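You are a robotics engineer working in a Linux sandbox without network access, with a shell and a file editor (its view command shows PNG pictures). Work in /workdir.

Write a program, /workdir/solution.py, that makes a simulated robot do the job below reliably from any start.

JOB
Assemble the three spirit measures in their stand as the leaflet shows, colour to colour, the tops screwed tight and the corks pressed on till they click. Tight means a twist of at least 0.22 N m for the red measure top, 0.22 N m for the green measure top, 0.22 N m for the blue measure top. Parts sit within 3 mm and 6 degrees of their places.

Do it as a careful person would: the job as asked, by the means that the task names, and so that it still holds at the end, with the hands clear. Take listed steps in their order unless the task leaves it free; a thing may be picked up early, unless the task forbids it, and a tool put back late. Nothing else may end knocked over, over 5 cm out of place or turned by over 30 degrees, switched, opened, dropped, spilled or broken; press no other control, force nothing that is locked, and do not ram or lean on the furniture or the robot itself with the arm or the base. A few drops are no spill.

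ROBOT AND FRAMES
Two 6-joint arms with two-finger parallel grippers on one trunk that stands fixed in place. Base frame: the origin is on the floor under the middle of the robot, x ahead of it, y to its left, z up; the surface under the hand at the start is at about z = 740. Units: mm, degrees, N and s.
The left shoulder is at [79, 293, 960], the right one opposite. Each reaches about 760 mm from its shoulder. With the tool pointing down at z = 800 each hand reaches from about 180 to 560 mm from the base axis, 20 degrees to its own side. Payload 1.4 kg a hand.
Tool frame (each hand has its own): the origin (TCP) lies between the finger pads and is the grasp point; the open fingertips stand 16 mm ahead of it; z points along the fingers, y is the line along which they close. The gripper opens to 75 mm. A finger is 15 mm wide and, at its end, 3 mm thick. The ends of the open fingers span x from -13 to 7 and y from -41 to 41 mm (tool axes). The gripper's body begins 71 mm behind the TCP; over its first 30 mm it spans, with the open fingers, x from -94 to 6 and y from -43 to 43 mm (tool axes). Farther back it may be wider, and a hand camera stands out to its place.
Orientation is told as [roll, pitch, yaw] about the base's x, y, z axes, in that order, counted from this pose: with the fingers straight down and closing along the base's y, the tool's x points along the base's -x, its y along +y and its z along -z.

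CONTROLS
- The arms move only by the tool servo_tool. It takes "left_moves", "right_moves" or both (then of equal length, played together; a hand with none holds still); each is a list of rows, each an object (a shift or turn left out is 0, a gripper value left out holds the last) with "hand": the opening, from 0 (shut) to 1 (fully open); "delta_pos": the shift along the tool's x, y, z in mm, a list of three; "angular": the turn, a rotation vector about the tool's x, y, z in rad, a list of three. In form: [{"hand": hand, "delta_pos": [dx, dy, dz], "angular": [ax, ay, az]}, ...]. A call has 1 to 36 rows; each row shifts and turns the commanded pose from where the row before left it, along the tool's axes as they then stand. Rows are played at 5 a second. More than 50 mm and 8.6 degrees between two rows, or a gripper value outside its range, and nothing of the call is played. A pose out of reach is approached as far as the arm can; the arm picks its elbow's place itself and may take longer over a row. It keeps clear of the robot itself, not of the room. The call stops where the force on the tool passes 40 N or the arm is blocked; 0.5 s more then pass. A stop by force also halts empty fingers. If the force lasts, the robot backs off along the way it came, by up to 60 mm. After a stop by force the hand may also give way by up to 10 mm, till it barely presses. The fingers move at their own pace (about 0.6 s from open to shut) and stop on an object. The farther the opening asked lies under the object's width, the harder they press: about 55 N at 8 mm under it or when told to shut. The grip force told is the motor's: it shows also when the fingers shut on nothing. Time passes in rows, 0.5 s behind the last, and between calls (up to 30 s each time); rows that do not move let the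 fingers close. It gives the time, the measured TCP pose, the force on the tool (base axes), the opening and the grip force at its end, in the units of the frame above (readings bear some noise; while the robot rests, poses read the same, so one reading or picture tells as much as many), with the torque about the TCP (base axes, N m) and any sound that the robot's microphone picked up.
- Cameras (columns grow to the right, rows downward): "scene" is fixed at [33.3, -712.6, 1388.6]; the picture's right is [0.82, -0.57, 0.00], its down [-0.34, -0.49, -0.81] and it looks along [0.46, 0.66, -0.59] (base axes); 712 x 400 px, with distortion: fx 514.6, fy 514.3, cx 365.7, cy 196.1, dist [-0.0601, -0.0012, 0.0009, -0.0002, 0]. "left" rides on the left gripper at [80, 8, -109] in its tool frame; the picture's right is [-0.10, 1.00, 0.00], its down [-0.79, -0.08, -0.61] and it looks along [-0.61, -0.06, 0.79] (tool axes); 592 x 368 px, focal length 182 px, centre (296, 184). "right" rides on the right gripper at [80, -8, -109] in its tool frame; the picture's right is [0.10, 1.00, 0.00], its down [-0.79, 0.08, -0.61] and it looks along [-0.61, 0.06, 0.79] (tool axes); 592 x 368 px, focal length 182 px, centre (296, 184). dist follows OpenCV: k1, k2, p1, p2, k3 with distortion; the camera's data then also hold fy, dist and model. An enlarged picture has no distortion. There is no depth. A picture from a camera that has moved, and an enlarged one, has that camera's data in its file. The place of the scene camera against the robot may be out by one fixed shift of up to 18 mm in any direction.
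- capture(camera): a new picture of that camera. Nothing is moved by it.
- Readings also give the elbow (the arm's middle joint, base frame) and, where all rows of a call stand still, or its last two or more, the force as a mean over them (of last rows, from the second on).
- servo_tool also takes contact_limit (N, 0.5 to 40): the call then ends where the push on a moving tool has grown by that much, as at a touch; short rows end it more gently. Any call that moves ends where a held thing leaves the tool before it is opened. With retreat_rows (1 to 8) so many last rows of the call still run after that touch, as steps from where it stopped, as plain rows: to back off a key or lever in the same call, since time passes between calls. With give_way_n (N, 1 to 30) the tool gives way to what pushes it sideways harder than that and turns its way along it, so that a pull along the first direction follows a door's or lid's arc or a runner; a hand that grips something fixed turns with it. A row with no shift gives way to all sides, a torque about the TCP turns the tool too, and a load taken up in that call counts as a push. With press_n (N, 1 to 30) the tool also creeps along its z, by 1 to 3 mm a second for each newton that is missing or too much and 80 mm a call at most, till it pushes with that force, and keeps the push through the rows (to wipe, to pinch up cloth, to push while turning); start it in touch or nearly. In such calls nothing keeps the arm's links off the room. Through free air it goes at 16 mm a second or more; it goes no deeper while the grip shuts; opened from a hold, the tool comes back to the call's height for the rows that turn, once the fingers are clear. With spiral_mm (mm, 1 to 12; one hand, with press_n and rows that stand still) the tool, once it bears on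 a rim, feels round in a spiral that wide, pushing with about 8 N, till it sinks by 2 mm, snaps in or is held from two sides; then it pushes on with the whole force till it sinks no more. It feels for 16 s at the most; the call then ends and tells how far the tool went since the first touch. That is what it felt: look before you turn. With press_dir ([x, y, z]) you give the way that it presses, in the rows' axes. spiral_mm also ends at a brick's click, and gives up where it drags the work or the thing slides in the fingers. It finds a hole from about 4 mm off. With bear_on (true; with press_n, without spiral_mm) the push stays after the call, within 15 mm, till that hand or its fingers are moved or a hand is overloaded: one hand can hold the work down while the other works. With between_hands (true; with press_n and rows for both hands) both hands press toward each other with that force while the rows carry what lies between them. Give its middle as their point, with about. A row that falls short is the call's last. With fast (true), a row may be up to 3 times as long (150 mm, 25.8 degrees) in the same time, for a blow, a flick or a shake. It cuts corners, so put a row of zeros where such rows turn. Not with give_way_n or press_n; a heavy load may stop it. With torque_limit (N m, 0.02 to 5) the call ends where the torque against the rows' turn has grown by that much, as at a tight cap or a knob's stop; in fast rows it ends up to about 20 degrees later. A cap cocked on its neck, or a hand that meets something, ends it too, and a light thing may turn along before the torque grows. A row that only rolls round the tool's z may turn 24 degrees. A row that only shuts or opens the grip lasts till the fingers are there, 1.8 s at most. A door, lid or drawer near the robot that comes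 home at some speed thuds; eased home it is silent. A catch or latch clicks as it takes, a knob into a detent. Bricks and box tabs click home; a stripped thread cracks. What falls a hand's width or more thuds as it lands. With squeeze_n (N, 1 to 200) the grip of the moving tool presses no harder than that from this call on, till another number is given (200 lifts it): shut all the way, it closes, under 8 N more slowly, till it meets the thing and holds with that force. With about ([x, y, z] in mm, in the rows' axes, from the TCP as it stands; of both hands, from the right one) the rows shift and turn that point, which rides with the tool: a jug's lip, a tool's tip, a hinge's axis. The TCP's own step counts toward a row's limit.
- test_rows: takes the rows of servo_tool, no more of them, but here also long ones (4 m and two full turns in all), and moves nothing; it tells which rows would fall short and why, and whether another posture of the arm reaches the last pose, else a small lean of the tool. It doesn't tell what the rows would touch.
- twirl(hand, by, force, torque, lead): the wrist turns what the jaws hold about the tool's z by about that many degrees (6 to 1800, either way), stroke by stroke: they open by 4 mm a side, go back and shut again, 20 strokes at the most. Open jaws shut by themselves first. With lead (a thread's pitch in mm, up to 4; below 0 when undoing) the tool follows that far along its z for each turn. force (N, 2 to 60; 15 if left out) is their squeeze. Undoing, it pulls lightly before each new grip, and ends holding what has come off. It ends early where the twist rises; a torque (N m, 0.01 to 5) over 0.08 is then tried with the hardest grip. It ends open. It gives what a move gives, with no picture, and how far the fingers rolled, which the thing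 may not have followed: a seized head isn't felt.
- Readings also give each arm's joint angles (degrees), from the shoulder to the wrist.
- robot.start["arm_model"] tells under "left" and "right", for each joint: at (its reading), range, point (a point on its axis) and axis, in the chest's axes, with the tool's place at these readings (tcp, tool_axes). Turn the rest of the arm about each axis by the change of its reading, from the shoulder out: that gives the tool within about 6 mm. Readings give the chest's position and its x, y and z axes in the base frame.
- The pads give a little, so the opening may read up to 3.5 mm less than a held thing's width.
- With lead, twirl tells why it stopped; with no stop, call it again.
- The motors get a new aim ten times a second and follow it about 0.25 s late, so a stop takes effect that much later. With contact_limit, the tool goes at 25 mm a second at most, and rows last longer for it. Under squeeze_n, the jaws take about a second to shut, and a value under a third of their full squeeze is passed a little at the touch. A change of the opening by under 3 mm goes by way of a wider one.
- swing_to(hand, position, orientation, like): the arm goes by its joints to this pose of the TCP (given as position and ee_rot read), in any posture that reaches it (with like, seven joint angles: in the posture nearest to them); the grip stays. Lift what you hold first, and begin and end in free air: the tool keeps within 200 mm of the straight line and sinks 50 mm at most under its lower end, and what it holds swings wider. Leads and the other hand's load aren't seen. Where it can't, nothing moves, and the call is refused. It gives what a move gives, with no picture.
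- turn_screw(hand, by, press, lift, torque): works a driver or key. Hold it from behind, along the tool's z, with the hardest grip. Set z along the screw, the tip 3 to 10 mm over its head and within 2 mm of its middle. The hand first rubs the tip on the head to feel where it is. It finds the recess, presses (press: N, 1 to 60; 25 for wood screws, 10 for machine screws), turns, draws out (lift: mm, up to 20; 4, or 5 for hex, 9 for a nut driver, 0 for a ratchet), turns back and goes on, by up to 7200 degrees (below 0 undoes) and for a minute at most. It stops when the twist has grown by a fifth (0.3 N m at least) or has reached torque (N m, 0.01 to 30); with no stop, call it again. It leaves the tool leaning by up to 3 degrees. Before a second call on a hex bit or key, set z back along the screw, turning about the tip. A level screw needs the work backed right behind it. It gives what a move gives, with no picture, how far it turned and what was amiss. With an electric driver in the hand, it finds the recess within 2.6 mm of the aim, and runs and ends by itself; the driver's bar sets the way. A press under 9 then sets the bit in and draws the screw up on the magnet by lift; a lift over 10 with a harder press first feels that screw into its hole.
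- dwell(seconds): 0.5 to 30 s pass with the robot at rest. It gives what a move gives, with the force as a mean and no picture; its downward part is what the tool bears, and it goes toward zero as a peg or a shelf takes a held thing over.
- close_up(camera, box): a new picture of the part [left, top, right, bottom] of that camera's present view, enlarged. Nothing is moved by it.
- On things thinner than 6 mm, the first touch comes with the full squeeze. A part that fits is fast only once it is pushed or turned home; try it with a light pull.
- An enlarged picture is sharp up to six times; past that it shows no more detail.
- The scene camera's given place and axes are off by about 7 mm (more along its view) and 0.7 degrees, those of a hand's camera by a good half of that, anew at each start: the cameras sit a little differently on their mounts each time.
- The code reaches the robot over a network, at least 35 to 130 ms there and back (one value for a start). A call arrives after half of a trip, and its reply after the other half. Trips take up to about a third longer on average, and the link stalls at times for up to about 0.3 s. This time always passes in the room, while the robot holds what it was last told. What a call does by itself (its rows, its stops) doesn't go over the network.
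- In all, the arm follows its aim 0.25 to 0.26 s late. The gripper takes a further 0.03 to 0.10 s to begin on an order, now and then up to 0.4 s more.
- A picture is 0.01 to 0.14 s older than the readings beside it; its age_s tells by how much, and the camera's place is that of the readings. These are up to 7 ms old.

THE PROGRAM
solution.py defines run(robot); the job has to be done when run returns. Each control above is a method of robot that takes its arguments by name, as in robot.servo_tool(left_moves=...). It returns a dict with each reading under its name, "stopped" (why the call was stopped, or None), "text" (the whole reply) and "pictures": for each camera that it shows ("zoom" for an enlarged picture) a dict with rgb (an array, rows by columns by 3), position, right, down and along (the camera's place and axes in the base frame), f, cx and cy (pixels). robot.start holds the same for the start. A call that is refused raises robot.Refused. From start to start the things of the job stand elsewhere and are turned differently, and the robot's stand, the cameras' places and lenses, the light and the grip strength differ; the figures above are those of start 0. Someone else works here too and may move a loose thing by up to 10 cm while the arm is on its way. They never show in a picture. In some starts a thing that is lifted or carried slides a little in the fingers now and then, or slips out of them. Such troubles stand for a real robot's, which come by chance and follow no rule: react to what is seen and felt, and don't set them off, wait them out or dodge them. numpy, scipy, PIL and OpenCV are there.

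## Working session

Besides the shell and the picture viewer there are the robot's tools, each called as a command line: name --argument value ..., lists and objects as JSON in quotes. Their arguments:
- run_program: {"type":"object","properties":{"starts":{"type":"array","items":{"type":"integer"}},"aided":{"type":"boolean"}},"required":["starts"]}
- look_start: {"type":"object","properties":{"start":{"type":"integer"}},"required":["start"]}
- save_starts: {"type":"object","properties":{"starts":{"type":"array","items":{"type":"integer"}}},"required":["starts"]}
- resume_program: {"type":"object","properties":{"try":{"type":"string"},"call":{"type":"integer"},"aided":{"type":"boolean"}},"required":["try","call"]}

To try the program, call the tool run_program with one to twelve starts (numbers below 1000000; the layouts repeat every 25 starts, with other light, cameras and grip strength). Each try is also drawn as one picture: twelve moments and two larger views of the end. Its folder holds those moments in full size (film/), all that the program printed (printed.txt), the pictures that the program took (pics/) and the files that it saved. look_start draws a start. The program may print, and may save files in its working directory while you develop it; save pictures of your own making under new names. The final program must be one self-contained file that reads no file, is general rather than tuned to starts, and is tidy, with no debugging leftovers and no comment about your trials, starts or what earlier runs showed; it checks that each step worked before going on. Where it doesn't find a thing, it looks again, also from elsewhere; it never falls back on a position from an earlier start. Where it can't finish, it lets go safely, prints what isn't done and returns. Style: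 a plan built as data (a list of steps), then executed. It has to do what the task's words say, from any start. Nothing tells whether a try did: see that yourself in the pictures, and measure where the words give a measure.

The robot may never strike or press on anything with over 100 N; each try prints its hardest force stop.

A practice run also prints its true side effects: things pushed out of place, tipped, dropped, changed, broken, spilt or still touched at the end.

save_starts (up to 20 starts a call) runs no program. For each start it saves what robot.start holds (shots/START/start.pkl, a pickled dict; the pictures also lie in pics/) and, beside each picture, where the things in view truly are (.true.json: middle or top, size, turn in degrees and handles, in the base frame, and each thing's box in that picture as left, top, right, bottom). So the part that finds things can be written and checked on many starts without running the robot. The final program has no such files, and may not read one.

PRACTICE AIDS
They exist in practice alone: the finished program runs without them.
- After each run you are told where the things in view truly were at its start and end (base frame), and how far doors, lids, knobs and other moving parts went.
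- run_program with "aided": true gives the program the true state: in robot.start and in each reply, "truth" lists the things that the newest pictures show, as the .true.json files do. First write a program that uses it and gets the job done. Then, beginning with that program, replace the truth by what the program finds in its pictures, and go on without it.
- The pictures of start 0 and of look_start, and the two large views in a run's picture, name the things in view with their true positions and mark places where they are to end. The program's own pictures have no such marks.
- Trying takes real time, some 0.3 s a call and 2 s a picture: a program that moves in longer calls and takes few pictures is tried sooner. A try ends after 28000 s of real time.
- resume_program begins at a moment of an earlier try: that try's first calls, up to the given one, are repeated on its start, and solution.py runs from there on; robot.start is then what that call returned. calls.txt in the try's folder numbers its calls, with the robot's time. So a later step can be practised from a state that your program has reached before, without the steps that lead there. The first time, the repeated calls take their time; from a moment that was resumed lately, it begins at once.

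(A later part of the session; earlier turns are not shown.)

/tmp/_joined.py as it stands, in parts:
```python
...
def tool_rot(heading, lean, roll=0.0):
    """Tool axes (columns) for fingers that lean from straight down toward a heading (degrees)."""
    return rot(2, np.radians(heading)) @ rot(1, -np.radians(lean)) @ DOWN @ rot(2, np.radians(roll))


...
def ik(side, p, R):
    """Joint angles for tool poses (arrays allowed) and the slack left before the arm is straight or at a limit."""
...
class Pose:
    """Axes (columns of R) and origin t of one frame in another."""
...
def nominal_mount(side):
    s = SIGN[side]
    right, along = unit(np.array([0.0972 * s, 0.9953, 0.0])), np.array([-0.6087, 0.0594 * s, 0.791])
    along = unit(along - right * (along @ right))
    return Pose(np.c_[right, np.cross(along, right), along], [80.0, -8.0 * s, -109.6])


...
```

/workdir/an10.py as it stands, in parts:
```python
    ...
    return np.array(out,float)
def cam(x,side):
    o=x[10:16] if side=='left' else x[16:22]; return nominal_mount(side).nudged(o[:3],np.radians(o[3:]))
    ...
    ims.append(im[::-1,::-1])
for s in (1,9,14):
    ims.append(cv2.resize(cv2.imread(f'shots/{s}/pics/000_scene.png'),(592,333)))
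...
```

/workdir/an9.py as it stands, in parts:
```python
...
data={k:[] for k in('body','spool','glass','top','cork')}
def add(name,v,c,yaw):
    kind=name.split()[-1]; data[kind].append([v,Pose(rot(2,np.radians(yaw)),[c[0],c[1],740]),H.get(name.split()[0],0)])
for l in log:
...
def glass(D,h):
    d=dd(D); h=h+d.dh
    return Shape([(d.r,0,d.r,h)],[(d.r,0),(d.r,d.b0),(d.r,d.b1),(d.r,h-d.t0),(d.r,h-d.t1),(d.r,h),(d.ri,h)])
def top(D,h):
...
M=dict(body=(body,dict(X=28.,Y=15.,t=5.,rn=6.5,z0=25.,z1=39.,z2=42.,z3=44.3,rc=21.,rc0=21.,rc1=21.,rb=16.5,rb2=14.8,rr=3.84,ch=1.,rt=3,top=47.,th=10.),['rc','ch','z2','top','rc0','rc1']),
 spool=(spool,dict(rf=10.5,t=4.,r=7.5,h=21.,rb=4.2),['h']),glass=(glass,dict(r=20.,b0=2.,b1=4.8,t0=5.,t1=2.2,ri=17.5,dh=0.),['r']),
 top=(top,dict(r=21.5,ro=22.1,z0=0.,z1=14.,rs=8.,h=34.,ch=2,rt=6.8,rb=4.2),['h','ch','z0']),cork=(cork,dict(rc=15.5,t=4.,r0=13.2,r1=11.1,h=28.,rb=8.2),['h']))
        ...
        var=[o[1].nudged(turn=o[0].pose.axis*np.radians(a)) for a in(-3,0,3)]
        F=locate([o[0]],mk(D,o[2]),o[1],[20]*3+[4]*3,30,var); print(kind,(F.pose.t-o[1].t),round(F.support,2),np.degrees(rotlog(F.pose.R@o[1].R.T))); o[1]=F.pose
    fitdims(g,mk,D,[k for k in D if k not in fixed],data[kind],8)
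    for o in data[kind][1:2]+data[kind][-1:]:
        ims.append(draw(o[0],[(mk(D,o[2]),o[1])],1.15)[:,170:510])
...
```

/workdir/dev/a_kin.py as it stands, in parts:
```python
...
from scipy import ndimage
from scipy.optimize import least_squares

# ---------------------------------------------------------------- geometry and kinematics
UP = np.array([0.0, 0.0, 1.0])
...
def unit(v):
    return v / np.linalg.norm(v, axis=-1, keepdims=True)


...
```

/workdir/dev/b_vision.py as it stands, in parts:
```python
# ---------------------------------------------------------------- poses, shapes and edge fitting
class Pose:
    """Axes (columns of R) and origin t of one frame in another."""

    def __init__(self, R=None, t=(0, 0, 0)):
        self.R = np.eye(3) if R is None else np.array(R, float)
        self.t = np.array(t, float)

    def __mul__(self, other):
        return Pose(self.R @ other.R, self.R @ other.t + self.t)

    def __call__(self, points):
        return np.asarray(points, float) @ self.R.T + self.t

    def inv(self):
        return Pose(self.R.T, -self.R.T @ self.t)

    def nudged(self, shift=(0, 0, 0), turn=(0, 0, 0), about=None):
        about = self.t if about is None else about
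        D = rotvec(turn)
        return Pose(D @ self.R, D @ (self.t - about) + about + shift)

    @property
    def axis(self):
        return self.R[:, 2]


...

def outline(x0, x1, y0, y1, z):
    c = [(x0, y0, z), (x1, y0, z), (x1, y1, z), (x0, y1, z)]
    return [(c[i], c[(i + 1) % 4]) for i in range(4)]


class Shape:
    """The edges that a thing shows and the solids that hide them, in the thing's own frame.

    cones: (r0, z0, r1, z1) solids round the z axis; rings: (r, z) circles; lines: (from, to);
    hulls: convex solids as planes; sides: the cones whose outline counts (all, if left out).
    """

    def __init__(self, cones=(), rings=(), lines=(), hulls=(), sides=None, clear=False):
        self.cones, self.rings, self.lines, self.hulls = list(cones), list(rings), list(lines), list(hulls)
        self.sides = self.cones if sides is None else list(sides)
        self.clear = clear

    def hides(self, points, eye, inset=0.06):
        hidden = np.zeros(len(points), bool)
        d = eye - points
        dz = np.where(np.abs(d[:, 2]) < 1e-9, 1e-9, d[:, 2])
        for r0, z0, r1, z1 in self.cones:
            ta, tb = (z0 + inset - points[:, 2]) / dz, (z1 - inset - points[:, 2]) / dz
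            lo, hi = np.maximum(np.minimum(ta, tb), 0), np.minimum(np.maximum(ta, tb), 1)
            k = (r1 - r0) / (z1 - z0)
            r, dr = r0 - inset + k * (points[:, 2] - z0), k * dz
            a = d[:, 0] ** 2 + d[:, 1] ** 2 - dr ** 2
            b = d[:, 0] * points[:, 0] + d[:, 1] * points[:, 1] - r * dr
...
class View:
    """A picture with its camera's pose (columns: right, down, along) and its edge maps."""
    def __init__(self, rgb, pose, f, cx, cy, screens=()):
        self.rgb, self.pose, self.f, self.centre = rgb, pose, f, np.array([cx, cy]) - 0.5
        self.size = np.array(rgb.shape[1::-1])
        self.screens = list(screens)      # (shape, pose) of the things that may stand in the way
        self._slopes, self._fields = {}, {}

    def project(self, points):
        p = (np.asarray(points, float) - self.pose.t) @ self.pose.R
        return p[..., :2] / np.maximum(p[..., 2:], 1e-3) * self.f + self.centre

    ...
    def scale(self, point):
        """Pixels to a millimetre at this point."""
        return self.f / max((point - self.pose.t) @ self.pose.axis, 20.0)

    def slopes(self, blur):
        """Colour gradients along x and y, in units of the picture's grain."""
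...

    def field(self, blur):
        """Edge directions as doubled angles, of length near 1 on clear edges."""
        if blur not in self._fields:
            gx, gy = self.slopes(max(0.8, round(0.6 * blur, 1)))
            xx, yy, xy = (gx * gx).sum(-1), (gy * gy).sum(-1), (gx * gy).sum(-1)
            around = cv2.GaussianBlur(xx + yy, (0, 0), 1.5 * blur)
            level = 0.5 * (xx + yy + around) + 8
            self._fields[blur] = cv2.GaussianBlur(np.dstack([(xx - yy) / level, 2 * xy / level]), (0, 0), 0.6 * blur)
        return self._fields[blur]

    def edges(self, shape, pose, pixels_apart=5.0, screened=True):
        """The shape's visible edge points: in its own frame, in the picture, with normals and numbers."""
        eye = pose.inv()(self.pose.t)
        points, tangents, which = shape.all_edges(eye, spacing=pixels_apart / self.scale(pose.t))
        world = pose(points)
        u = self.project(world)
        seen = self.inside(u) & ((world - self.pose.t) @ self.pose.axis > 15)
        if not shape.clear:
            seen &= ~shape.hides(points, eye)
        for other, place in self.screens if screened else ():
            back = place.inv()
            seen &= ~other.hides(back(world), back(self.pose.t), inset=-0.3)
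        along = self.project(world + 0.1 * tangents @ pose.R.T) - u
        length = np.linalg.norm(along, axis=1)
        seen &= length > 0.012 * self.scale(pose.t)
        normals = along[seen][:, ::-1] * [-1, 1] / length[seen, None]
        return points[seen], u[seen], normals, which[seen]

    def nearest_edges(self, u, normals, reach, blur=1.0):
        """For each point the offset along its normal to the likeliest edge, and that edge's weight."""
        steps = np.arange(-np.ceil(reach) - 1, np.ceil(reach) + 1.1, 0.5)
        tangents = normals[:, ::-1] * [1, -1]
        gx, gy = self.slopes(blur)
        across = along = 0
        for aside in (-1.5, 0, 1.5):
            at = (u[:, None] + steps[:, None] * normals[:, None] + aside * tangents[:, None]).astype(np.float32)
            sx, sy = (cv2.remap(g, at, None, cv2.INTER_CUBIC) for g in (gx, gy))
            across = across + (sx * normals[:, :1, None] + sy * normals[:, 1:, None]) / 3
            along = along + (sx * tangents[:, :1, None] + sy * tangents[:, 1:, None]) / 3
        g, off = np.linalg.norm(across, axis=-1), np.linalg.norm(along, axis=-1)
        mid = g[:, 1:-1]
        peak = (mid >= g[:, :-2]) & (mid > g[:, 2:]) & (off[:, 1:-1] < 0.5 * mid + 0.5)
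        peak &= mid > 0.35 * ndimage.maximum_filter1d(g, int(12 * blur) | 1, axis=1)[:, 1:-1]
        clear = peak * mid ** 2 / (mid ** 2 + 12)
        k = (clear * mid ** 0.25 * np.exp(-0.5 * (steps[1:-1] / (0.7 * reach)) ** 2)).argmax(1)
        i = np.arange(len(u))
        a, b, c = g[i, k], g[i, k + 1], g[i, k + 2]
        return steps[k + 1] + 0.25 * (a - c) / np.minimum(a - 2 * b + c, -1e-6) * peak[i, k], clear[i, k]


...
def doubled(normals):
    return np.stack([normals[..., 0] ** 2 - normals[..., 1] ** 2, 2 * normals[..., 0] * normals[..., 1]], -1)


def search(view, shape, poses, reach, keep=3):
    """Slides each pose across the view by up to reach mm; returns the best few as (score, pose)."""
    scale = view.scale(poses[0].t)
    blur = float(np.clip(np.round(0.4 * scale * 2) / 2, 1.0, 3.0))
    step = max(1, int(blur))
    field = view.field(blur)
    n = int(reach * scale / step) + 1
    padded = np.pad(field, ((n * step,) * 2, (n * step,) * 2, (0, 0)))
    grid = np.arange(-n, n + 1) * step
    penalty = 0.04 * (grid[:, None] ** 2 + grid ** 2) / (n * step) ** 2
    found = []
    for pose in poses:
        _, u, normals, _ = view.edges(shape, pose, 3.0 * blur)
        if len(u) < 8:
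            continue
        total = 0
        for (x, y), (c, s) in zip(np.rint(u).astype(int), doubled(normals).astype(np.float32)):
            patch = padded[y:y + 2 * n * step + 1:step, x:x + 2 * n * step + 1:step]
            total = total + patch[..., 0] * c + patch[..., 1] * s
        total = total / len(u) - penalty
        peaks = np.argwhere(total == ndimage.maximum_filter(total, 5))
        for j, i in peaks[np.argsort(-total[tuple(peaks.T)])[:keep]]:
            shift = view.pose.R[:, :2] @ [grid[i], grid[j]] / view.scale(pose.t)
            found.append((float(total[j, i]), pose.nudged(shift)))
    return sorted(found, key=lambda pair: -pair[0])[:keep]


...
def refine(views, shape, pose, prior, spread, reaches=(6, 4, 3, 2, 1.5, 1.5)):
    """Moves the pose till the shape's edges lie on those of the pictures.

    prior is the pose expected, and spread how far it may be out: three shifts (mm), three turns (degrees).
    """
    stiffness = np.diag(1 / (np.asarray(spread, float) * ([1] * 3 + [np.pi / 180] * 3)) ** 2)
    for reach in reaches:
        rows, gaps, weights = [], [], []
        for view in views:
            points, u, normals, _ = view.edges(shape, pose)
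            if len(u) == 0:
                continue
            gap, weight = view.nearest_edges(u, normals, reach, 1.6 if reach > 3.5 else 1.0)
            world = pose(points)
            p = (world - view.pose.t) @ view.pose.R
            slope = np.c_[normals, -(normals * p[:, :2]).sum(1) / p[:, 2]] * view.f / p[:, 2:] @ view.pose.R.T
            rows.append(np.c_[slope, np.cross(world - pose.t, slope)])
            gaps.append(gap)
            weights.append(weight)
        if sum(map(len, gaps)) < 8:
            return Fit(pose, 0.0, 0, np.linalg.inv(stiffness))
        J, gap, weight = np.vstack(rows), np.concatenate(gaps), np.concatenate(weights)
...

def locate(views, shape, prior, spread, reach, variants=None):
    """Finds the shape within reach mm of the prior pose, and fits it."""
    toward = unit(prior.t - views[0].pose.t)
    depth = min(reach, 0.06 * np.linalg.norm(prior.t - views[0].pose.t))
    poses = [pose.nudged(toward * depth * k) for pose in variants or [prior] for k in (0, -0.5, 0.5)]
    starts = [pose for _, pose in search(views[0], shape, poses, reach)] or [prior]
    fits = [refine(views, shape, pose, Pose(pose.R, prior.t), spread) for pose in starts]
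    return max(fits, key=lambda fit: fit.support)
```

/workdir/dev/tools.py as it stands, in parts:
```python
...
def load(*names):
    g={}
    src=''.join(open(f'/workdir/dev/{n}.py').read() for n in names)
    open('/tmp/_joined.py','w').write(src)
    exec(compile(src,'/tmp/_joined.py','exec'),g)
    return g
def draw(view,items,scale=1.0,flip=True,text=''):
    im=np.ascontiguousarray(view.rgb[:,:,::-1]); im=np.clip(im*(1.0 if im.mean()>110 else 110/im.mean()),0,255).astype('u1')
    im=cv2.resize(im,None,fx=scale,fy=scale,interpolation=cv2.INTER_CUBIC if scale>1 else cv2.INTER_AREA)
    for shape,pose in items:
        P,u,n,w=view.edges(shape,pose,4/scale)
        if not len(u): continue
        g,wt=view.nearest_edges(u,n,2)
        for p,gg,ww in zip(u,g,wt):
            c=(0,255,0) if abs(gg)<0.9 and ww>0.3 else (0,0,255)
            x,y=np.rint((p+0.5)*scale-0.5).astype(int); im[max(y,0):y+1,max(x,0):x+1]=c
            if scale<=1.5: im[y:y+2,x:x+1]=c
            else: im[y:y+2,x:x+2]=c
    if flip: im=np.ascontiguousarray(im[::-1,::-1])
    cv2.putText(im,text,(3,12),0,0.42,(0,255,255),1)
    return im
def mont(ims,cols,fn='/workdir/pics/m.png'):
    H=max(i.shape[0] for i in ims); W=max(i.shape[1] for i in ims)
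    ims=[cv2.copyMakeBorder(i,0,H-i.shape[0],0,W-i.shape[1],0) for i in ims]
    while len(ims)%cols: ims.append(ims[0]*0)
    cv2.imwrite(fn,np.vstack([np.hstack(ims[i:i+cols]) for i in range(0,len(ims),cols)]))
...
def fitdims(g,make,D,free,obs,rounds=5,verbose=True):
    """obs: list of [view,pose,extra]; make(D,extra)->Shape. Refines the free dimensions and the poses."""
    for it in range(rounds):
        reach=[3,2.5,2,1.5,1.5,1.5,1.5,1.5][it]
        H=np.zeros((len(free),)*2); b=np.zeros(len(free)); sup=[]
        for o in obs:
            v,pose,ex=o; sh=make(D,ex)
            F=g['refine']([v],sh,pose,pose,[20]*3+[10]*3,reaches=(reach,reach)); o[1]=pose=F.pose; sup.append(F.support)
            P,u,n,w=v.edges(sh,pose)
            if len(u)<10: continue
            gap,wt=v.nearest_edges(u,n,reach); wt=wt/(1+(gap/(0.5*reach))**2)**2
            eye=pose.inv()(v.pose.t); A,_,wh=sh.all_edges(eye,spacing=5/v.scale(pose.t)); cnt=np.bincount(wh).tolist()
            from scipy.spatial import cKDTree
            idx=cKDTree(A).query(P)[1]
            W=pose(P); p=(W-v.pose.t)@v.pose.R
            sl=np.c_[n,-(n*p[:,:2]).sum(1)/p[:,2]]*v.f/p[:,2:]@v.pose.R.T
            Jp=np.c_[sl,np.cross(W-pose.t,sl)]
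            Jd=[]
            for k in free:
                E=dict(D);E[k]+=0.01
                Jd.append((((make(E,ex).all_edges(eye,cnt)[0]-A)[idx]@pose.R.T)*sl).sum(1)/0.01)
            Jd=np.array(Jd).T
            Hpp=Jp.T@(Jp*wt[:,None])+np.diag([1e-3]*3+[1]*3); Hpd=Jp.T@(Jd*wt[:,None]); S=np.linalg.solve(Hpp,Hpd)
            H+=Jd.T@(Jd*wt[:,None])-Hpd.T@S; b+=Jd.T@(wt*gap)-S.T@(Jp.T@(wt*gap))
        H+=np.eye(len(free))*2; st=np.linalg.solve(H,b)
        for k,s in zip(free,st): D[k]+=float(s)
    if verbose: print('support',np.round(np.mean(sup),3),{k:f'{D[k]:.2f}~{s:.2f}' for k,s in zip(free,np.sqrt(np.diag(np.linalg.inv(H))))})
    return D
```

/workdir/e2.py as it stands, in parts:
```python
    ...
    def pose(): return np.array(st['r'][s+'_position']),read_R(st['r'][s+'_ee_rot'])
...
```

```bash
cd /workdir && cat > k3.py <<'E'
import sys; sys.path.insert(0,'/workdir/dev')
from tools import *
g=load('a_kin','b_vision','c_shapes','d_arm'); globals().update(g)
for lean in (-15,0,15,30):
    print('lean',lean)
    for z in (960,1000,1040,1080,1120):
        r=np.arange(150,650,10); p=np.c_[60+r,r*0+300,r*0+z]; q,s=ik('left',p,np.tile(tool_rot(0,lean),(len(r),1,1))); ok=r[s>8]
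        c=(Pose(tool_rot(0,lean),[0,0,z])*nominal_mount('left')).t
        print('  ',z,(ok.min(),ok.max()) if len(ok) else None,c)
import json
A=[]
for s in range(20):
    T={}
    for f in glob.glob(f'shots/{s}/pics/*.true.json'):
        tr=json.load(open(f)); tr=tr if isinstance(tr,list) else tr['things']
        for t in tr:
            if abs(t['centre'][1])<680: T[tuple(t['centre'])]=t['name']
    A+=[(s,n,*c) for c,n in T.items()]
X=np.array([a[2:] for a in A]); print(len(A),X.min(0),X.max(0),np.percentile(X[:,0],[2,10,50,90,98]),np.percentile(X[:,1],[2,10,50,90,98]))
d=np.minimum(np.hypot(X[:,0]-60,X[:,1]-300),np.hypot(X[:,0]-60,X[:,1]+300)); 
for i in list(np.argsort(d)[:8])+list(np.argsort(d)[-8:]): print(A[i],d[i].round())
pickle.dump(A,open('layouts.pkl','wb'))
E
python3 k3.py; grep -n "test_rows" -r runs/*/calls.txt | head -3
```

```text
lean -15
   960 None [ -48.91    8.   1086.57]
   1000 None [ -48.91    8.   1126.57]
   1040 None [ -48.91    8.   1166.57]
   1080 None [ -48.91    8.   1206.57]
   1120 None [ -48.91    8.   1246.57]
lean 0
   960 (np.int64(150), np.int64(370)) [ -80.     8.  1069.6]
   1000 (np.int64(180), np.int64(270)) [ -80.     8.  1109.6]
   1040 None [ -80.     8.  1149.6]
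   1080 None [ -80.     8.  1189.6]
   1120 None [ -80.     8.  1229.6]
lean 15
   960 (np.int64(150), np.int64(480)) [-105.64    8.   1045.16]
   1000 (np.int64(150), np.int64(450)) [-105.64    8.   1085.16]
   1040 (np.int64(170), np.int64(390)) [-105.64    8.   1125.16]
   1080 None [-105.64    8.   1165.16]
   1120 None [-105.64    8.   1205.16]
lean 30
   960 (np.int64(150), np.int64(550)) [-124.08    8.   1014.92]
   1000 (np.int64(150), np.int64(530)) [-124.08    8.   1054.92]
   1040 (np.int64(150), np.int64(500)) [-124.08    8.   1094.92]
   1080 (np.int64(150), np.int64(470)) [-124.08    8.   1134.92]
   1120 (np.int64(220), np.int64(400)) [-124.08    8.   1174.92]
300 [ 240. -603.  750.] [787. 564. 797.] [262.92 341.9  471.5  652.4  707.6 ] [-507.1  -397.1   -37.    318.1   448.32]
(19, 'green collared cork', 240.0, -306.0, 754.0) 180.0
(16, 'red measure top', 244.0, -281.0, 757.0) 185.0
(14, 'valve spool', 245.0, 285.0, 750.0) 186.0
(9, 'green measure top', 250.0, -312.0, 757.0) 190.0
(15, 'red measure body', 276.0, 259.0, 781.0) 220.0
(11, 'red measure top', 263.0, -190.0, 757.0) 231.0
(0, 'blue collared cork', 274.0, -191.0, 754.0) 240.0
(17, 'green measure top', 246.0, -147.0, 757.0) 241.0
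(11, 'medium sight glass', 680.0, -34.0, 764.0) 675.0
(4, 'red collared cork', 737.0, -369.0, 754.0) 681.0
(11, 'blue collared cork', 707.0, -512.0, 754.0) 681.0
(12, 'green collared cork', 748.0, -410.0, 754.0) 697.0
(5, 'blue measure top', 753.0, -220.0, 757.0) 698.0
(7, 'green measure body', 761.0, 261.0, 788.0) 702.0
(1, 'tall sight glass', 773.0, 243.0, 774.0) 715.0
(6, 'blue measure top', 787.0, -454.0, 757.0) 743.0
```

```bash
cd /workdir && python3 - <<'E'
import re
s=open('dev/b_vision.py').read()
s=s.replace('''    cones: (r0, z0, r1, z1) solids round the z axis; rings: (r, z) circles; lines: (from, to);
    hulls: convex solids as planes; sides: the cones whose outline counts (all, if left out).
    """

    def __init__(self, cones=(), rings=(), lines=(), hulls=(), sides=None, clear=False):
        self.cones, self.rings, self.lines, self.hulls = list(cones), list(rings), list(lines), list(hulls)
        self.sides = self.cones if sides is None else list(sides)
        self.clear = clear
''','''    cones: (r0, z0, r1, z1) solids round the z axis; rings: (r, z) circles; lines: (from, to);
    hulls: convex solids as planes; sides: the cones whose outline counts (all, if left out);
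    bands: (r, z, way) circles with the thing's colour above (way 1) or below (way -1) them.
    """

    def __init__(self, cones=(), rings=(), lines=(), hulls=(), sides=None, bands=(), colour=None):
        self.cones, self.lines, self.hulls, self.colour = list(cones), list(lines), list(hulls), colour
        self.rings = [band[:2] for band in bands] + list(rings)
        self.sides = self.cones if sides is None else list(sides)
        self.ways = np.zeros(len(self.rings) + len(self.lines) + 2 * len(self.sides))
        self.ways[:len(bands)] = [band[2] for band in bands]
''')
s=s.replace('''    def field(self, blur):
        """Edge directions as doubled angles, of length near 1 on clear edges."""
        if blur not in self._fields:
            gx, gy = self.slopes(max(0.8, round(0.6 * blur, 1)))
            xx, yy, xy = (gx * gx).sum(-1), (gy * gy).sum(-1), (gx * gy).sum(-1)
            around = cv2.GaussianBlur(xx + yy, (0, 0), 1.5 * blur)
            level = 0.5 * (xx + yy + around) + 8
            self._fields[blur] = cv2.GaussianBlur(np.dstack([(xx - yy) / level, 2 * xy / level]), (0, 0), 0.6 * blur)
        return self._fields[blur]

    def edges(self, shape, pose, pixels_apart=5.0, screened=True):
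        """The shape's visible edge points: in its own frame, in the picture, with normals and numbers."""
''','''    def field(self, blur, colour=None):
        """Edge directions as doubled angles or, for a colour, the way to it; of length near 1 on clear edges."""
        if (blur, colour) not in self._fields:
            gx, gy = self.slopes(max(0.8, round(0.6 * blur, 1)))
            xx, yy, xy = (gx * gx).sum(-1), (gy * gy).sum(-1), (gx * gy).sum(-1)
            if colour is None:
                level = 0.5 * (xx + yy + cv2.GaussianBlur(xx + yy, (0, 0), 1.5 * blur)) + 8
                field = np.dstack([(xx - yy) / level, 2 * xy / level])
            else:
                field = np.dstack([gx @ TINT[colour], gy @ TINT[colour]])
                field = field / np.sqrt((field ** 2).sum(-1) + 0.1 * (xx + yy) + 3)[..., None]
            self._fields[blur, colour] = cv2.GaussianBlur(field, (0, 0), 0.6 * blur)
        return self._fields[blur, colour]

    def hidden(self, points):
        hidden = np.zeros(len(points), bool)
        for other, place in self.screens:
            back = place.inv()
            hidden |= other.hides(back(points), back(self.pose.t), inset=-0.3)
        return hidden

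    def edges(self, shape, pose, pixels_apart=5.0):
        """The shape's visible edge points, in its own frame and in the picture, with their normals and numbers.

        The normals of a band point to its colour.
        """
''')
s=s.replace('''        if not shape.clear:
            seen &= ~shape.hides(points, eye)
        for other, place in self.screens if screened else ():
            back = place.inv()
            seen &= ~other.hides(back(world), back(self.pose.t), inset=-0.3)
''','''        seen &= ~shape.hides(points, eye) & ~self.hidden(world)
''')
s=s.replace('''        return points[seen], u[seen], normals, which[seen]

    def nearest_edges(self, u, normals, reach, blur=1.0):
''','''        to_colour = (self.project(world + shape.ways[which, None] * pose.axis) - u)[seen]
        normals[(normals * to_colour).sum(1) < 0] *= -1
        return points[seen], u[seen], normals, which[seen]

    def nearest_edges(self, u, normals, reach, blur=1.0, colour=None, banded=False):
''')
s=s.replace('''        clear = peak * mid ** 2''','''        if colour:
            peak &= ~banded[:, None] | (across[:, 1:-1] @ TINT[colour] > 0.15 * mid)
        clear = peak * mid ** 2''')
s=s.replace('''    field = view.field(blur)
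    n = int(reach * scale / step) + 1
    padded = np.pad(field, ((n * step,) * 2, (n * step,) * 2, (0, 0)))
''','''    n = int(reach * scale / step) + 1
    fields = [np.pad(view.field(blur, colour), ((n * step,) * 2, (n * step,) * 2, (0, 0))) for colour in (None, shape.colour)]
''')
s=s.replace('''        _, u, normals, _ = view.edges(shape, pose, 3.0 * blur)
        if len(u) < 8:
            continue
        total = 0
        for (x, y), (c, s) in zip(np.rint(u).astype(int), doubled(normals).astype(np.float32)):
            patch = padded[y:y + 2 * n * step + 1:step, x:x + 2 * n * step + 1:step]
''','''        _, u, normals, which = view.edges(shape, pose, 3.0 * blur)
        if len(u) < 8:
            continue
        total, banded = 0, shape.ways[which] != 0
        wanted = np.where(banded[:, None], normals, doubled(normals)).astype(np.float32)
        for (x, y), (c, s), band in zip(np.rint(u).astype(int), wanted, banded):
            patch = fields[int(band)][y:y + 2 * n * step + 1:step, x:x + 2 * n * step + 1:step]
''')
s=s.replace('''            points, u, normals, _ = view.edges(shape, pose)
            if len(u) == 0:
                continue
            gap, weight = view.nearest_edges(u, normals, reach, 1.6 if reach > 3.5 else 1.0)
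''','''            points, u, normals, which = view.edges(shape, pose)
            if len(u) == 0:
                continue
            blur = 1.6 if reach > 3.5 else 1.0
            gap, weight = view.nearest_edges(u, normals, reach, blur, shape.colour, shape.ways[which] != 0)
''')
s=s.replace('''class Pose:
''','''TINT = {colour: unit(3 * np.eye(3, dtype=np.float32)[i] - 1) for i, colour in enumerate(('red', 'green', 'blue'))}


class Pose:
''')
s=s.replace('''def outline(''','''def hull_planes(corners):
    return ConvexHull(np.asarray(corners, float)).equations * [1, 1, 1, -1]


def outline(''')
open('dev/b_vision.py','w').write(s)
s=open('dev/a_kin.py').read()
s=s.replace("from scipy.optimize import least_squares\n","from scipy.optimize import least_squares\nfrom scipy.spatial import ConvexHull\n")
open('dev/a_kin.py','w').write(s)
s=open('dev/tools.py').read()
s=s.replace("g,wt=view.nearest_edges(u,n,2)","g,wt=view.nearest_edges(u,n,2,1.0,shape.colour,shape.ways[w]!=0)").replace("gap,wt=v.nearest_edges(u,n,reach);","gap,wt=v.nearest_edges(u,n,reach,1.0,sh.colour,sh.ways[w]!=0);")
open('dev/tools.py','w').write(s)
s=open('an9.py').read()
s=s.replace("return Shape([(d.r,0,d.r,h)],[(d.r,0),(d.r,d.b0),(d.r,d.b1),(d.r,h-d.t0),(d.r,h-d.t1),(d.r,h),(d.ri,h)])","return Shape([(d.r,0,d.r,h)],[(d.r,0),(d.r,h),(d.ri,h)],bands=[(d.r,d.b0,1),(d.r,d.b1,-1),(d.r,h-d.t0,1),(d.r,h-d.t1,-1)],colour={36:'red',49:'green',68:'blue'}[round(h-d.dh)])")
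s=s.replace("b0=2.,b1=4.8,t0=5.,t1=2.2,ri=17.5,dh=0.),['r']","b0=2.6,b1=5.2,t0=5.2,t1=2.6,ri=17.6,dh=0.),['r','dh']").replace("data[kind][1:2]+data[kind][-1:]","data[kind]")
open('an9.py','w').write(s)
E
python3 an9.py glass
```

```text
glass [-8.96  4.9  -5.01] 0.59 [ 0.51  0.64 -0.  ]
glass [-8.21  1.08 -3.47] 0.53 [0.05 0.26 0.  ]
glass [-3.22  7.34 -1.78] 0.55 [ 0.02  0.58 -0.  ]
glass [ 2.16 12.31 -0.62] 0.23 [0.04 0.08 0.  ]
glass [ 2.33 12.36  4.94] 0.25 [ 2.27  0.98 -1.19]
support 0.521 {'b0': '1.36~0.11', 'b1': '4.28~0.10', 't0': '5.26~0.05', 't1': '2.38~0.05', 'ri': '17.72~0.02'}
```

View /workdir/pics/m.png

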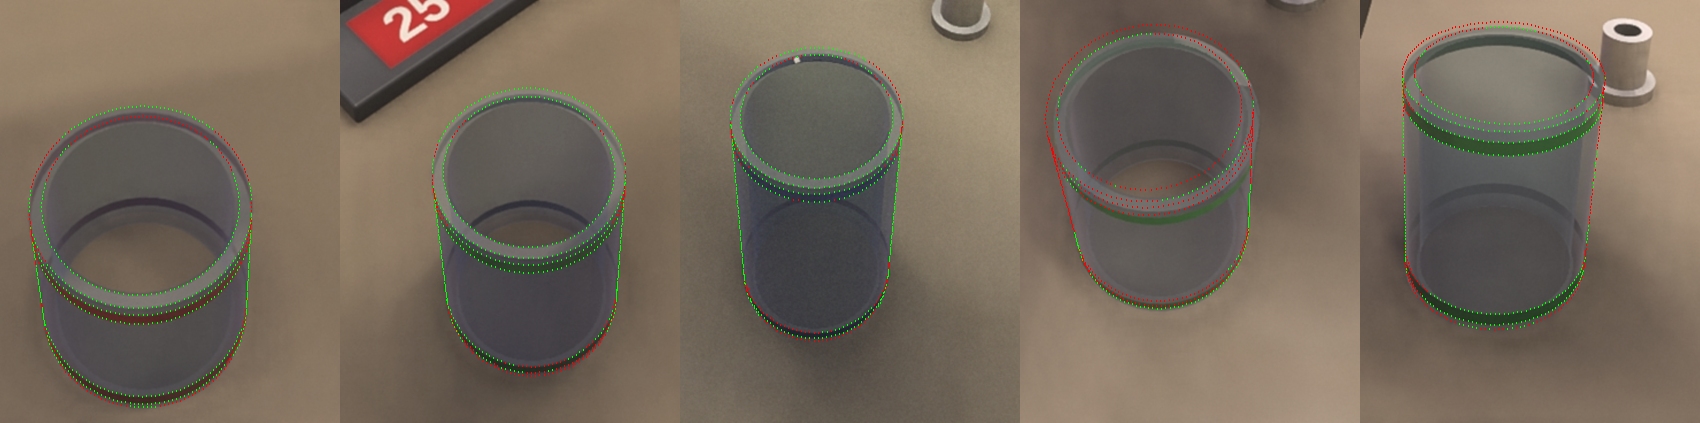

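```bash
cd /workdir && python3 - <<'E'
s=open('dev/b_vision.py').read()
s=s.replace('''        self._slopes, self._fields = {}, {}
''','''        self._slopes, self._fields, self._half = {}, {}, None

    def halved(self):
        if self._half is None:
            w, h = self.size // 2
            rgb = cv2.resize(self.rgb[:2 * h, :2 * w].astype(np.float32), (int(w), int(h)), interpolation=cv2.INTER_AREA)
            self._half = View(rgb, self.pose, self.f / 2, *(self.centre + 0.5) / 2)
        self._half.screens = self.screens
        return self._half
''')
i=s.index('def locate(')
s=s[:i]+'''def locate(view, shape, prior, spread, reach, variants=None, keep=3):
    """Finds the shape within reach mm of the prior pose and fits it, from coarse to fine."""
    levels = [view]
    while levels[0].scale(prior.t) > 3.0:
        levels.insert(0, levels[0].halved())
    toward = unit(prior.t - view.pose.t)
    depth = min(0.6 * reach, 0.04 * np.linalg.norm(prior.t - view.pose.t))
    poses = [pose.nudged(toward * depth * k) for pose in variants or [prior] for k in (0, -1, 1)]
    best = None
    for start in [pose for _, pose in search(levels[0], shape, poses, reach, keep)] or [prior]:
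        expected = Pose(start.R, prior.t)
        fit = refine([levels[0]], shape, start, expected, spread, (4, 3, 2, 2))
        for level in levels[1:]:
            fit = refine([level], shape, fit.pose, expected, spread, (3, 2))
        fit = refine([view], shape, fit.pose, expected, spread, (1.5, 1.5))
        if best is None or fit.support > best.support:
            best = fit
    return best
'''
s=s.replace('''    blur = float(np.clip(np.round(0.4 * scale * 2) / 2, 1.0, 3.0))
    step = max(1, int(blur))
    n = int(reach * scale / step) + 1
    fields = [np.pad(view.field(blur, colour), ((n * step,) * 2, (n * step,) * 2, (0, 0))) for colour in (None, shape.colour)]
    grid = np.arange(-n, n + 1) * step
    penalty = 0.04 * (grid[:, None] ** 2 + grid ** 2) / (n * step) ** 2
''','''    blur, n = 1.0 if scale < 2 else 1.4, int(reach * scale) + 1
    fields = [np.pad(view.field(blur, colour), ((n, n), (n, n), (0, 0))) for colour in (None, shape.colour)]
    grid = np.arange(-n, n + 1)
    penalty = 0.04 * (grid[:, None] ** 2 + grid ** 2) / n ** 2
''').replace("[y:y + 2 * n * step + 1:step, x:x + 2 * n * step + 1:step]","[y:y + 2 * n + 1, x:x + 2 * n + 1]")
s=s.replace('''    return sorted(found, key=lambda pair: -pair[0])[:keep]
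''','''    return sorted(found, key=lambda pair: -pair[0])[:keep]
''')
open('dev/b_vision.py','w').write(s)
s=open('an9.py').read()
s=s.replace("locate([o[0]],","locate(o[0],").replace("b0=2.6,b1=5.2,t0=5.2,t1=2.6,ri=17.6","b0=1.5,b1=4.5,t0=5.3,t1=2.4,ri=17.7")
open('an9.py','w').write(s)
E
time python3 an9.py glass body
```

```text
glass [-9.2   4.89 -3.08] 0.6 [ 0.3  -0.36  1.83]
glass [-7.89  0.86 -3.29] 0.52 [-0.22 -0.13  0.  ]
glass [-2.74  7.71 -1.86] 0.6 [ 0.26  0.26 -0.  ]
glass [ 2.43 12.96 -3.22] 0.63 [2.22 0.54 2.24]
glass [ 5.04 15.15  1.77] 0.6 [ 2.78  1.06 -1.2 ]
support 0.623 {'b0': '1.61~0.09', 'b1': '4.51~0.08', 't0': '5.27~0.05', 't1': '2.40~0.05', 'ri': '17.72~0.02'}
body [-7.89  2.86 -5.44] 0.63 [-0.26 -0.64  0.23]
body [-7.13  1.95 -4.01] 0.64 [-0.44  0.09  2.02]
body [-11.5    5.98 -10.6 ] 0.27 [-0.86  1.03  1.08]
body [-10.03   4.59  -3.13] 0.66 [ 0.36 -0.12  0.56]
body [14.58  3.22 -2.27] 0.72 [ 0.11 -3.84  0.49]
body [10.06  2.62  8.61] 0.42 [-0.03  1.56  1.58]
support 0.578 {'X': '27.78~0.05', 'Y': '14.91~0.08', 't': '5.29~0.11', 'rn': '7.12~0.16', 'z0': '25.91~0.13', 'z1': '39.28~0.11', 'z3': '44.65~0.11', 'rb': '16.44~0.04', 'rb2': '14.80~0.04', 'rr': '3.86~0.02', 'rt': '2.98~0.08', 'th': '10.19~0.16'}
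real	0m3.356s
user	0m3.374s
sys	0m0.184s
```

View /workdir/pics/m.png

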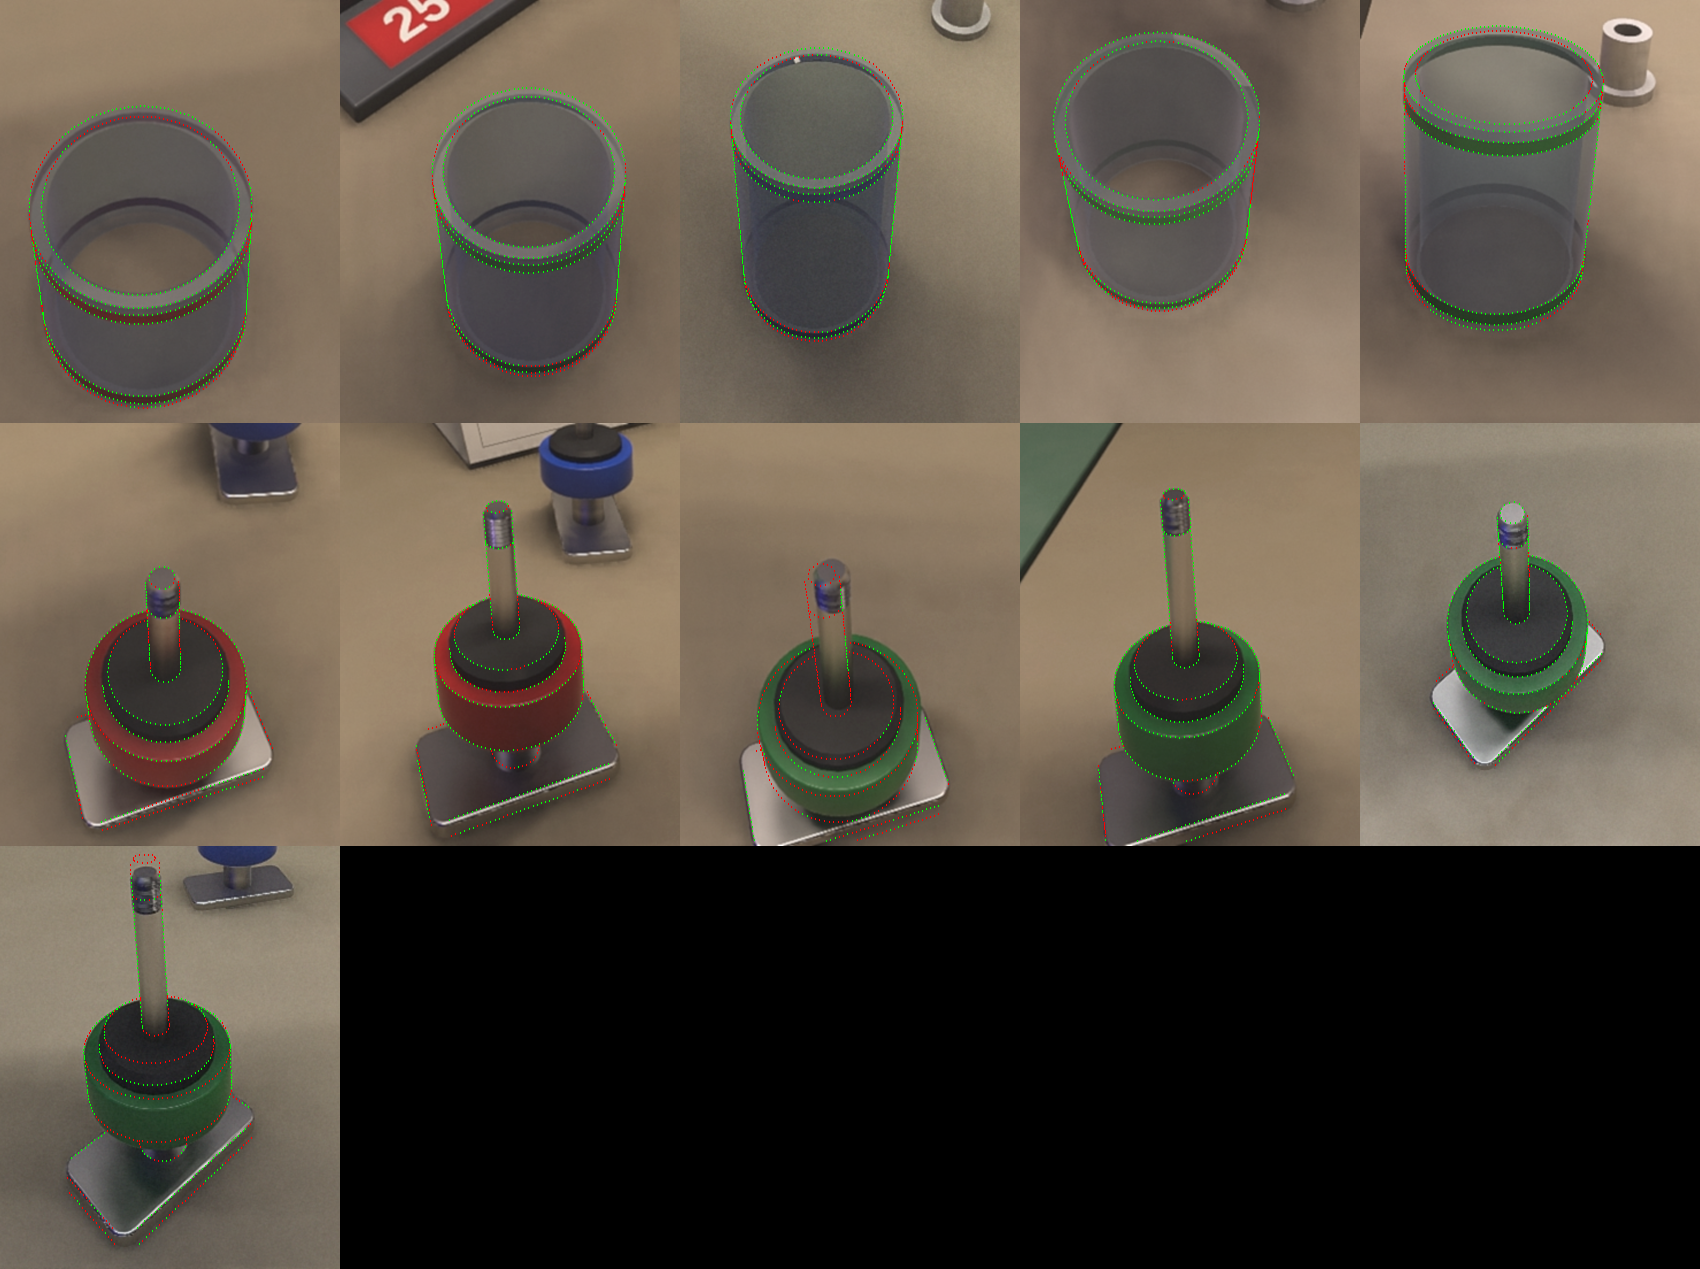

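```bash
cd /workdir && python3 - <<'E'
s=open('dev/b_vision.py').read()
i=s.index('def locate(')
s=s[:i]+'''def locate(view, shape, prior, spread, reach, variants=None, keep=6):
    """Finds the shape within reach mm of the prior pose and fits it, from coarse to fine."""
    levels = [view]
    while levels[0].scale(prior.t) > 3.0:
        levels.insert(0, levels[0].halved())
    toward = unit(prior.t - view.pose.t)
    depth = min(1.5 / np.linalg.norm(toward / spread[:3]), 0.04 * np.linalg.norm(prior.t - view.pose.t))
    poses = [pose.nudged(toward * depth * k) for pose in variants or [prior] for k in ((0, -1, 1) if depth > 2 else (0,))]
    starts = [pose for _, pose in search(levels[0], shape, poses, reach, keep)] + [prior]
    rough = [(refine([levels[0]], shape, start, Pose(start.R, prior.t), spread, (4, 3, 2, 2)), Pose(start.R, prior.t))
             for start in starts]
    fits = []
    for fit, expected in sorted(rough, key=lambda pair: -pair[0].support)[:2]:
        for level in levels[1:]:
            fit = refine([level], shape, fit.pose, expected, spread, (3, 2))
        fits.append(refine([view], shape, fit.pose, expected, spread, (1.5, 1.5)))
    return max(fits, key=lambda fit: fit.support)
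'''
s=s.replace("for j, i in peaks[np.argsort(-total[tuple(peaks.T)])[:keep]]:","for j, i in peaks[np.argsort(-total[tuple(peaks.T)])[:3]]:")
open('dev/b_vision.py','w').write(s)
s=open('an9.py').read()
s=s.replace("bands=[(d.r,d.b0,1),(d.r,d.b1,-1),(d.r,h-d.t0,1),(d.r,h-d.t1,-1)]","bands=[(d.rb,d.b0,1),(d.rb,d.b1,-1),(d.rb,h-d.b1,1),(d.rb,h-d.b0,-1)]").replace("b0=1.5,b1=4.5,t0=5.3,t1=2.4,","rb=20.3,b0=2.,b1=5.,")
open('an9.py','w').write(s)
E
time python3 an9.py glass body
cat > an10b.py <<'E'
exec(open('an10.py').read().split("names=")[0])
names=['ax','cx','t0','t1','z1','t2','fx1','fx2']
x0=np.array([-7.5,-43.5,2.5,6.4,-2.3,19.6,5.4,6,0,0]+[-9,1,4,0,0,0,1,2,-2,0,0,0.])
src=open('an10.py').read()
def lines(x,gap):
    d=type('d',(),dict(zip(names,x))); out=[]
    for s in(1,-1):
        h=gap/2
        out+=[((5,s*h,16),(d.ax+1,s*h,16)),((d.ax,s*h,16),(d.cx,s*h,-30)),((7,s*(h+d.t0),15),(d.fx1,s*(h+d.t1),d.z1)),((d.fx1,s*(h+d.t1),d.z1),(d.fx2,s*(h+d.t2),-40)),((7,s*(h+0.8),16),(7,s*(h+d.t0-0.5),16))]
    return np.array(out,float)
exec(src[src.index("def cam("):src.index("for s in (1,9,14)")])
mont([i[200:,30:560] for i in ims],3)
E
python3 an10b.py
```

```text
glass [-8.24  4.77 -5.01] 0.57 [ 0.37 -0.23  0.  ]
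glass [-7.31  0.39 -4.53] 0.49 [-0.21 -0.11 -1.83]
glass [-2.55  7.91 -2.25] 0.58 [ 0.26  0.29 -1.83]
glass [ 2.58 13.21 -3.54] 0.62 [2.27 0.55 2.24]
glass [ 5.   15.14  1.78] 0.59 [ 2.82  1.03 -1.2 ]
support 0.62 {'rb': '20.26~0.02', 'b0': '1.96~0.04', 'b1': '4.85~0.04', 'ri': '17.74~0.02'}
body [-7.89  2.86 -5.44] 0.63 [-0.26 -0.64  0.23]
body [-7.13  1.95 -4.01] 0.64 [-0.44  0.09  2.02]
body [-11.59   5.95 -10.59] 0.27 [-1.06  1.41  1.13]
body [-9.81  4.67 -3.26] 0.67 [ 0.41 -0.23  1.25]
body [14.58  3.22 -2.27] 0.72 [ 0.11 -3.84  0.49]
body [12.04  2.6   8.21] 0.51 [-0.03 -2.43 -0.3 ]
support 0.697 {'X': '27.73~0.05', 'Y': '14.43~0.06', 't': '5.09~0.11', 'rn': '6.13~0.27', 'z0': '26.23~0.12', 'z1': '39.53~0.09', 'z3': '44.83~0.10', 'rb': '16.44~0.03', 'rb2': '14.80~0.03', 'rr': '3.84~0.02', 'rt': '3.00~0.07', 'th': '10.15~0.13'}
{'ax': np.float64(-5.94), 'cx': np.float64(-38.88), 't0': np.float64(2.82), 't1': np.float64(6.8), 'z1': np.float64(-8.84), 't2': np.float64(21.05), 'fx1': np.float64(7.08), 'fx2': np.float64(5.18)} [-6.72  2.42  3.56  0.04 -0.1   0.32] [ 2.36  0.83 -4.31 -0.34  0.38 -0.16] 0.3316107988357544
real	0m3.873s
user	0m3.910s
sys	0m0.172s
```

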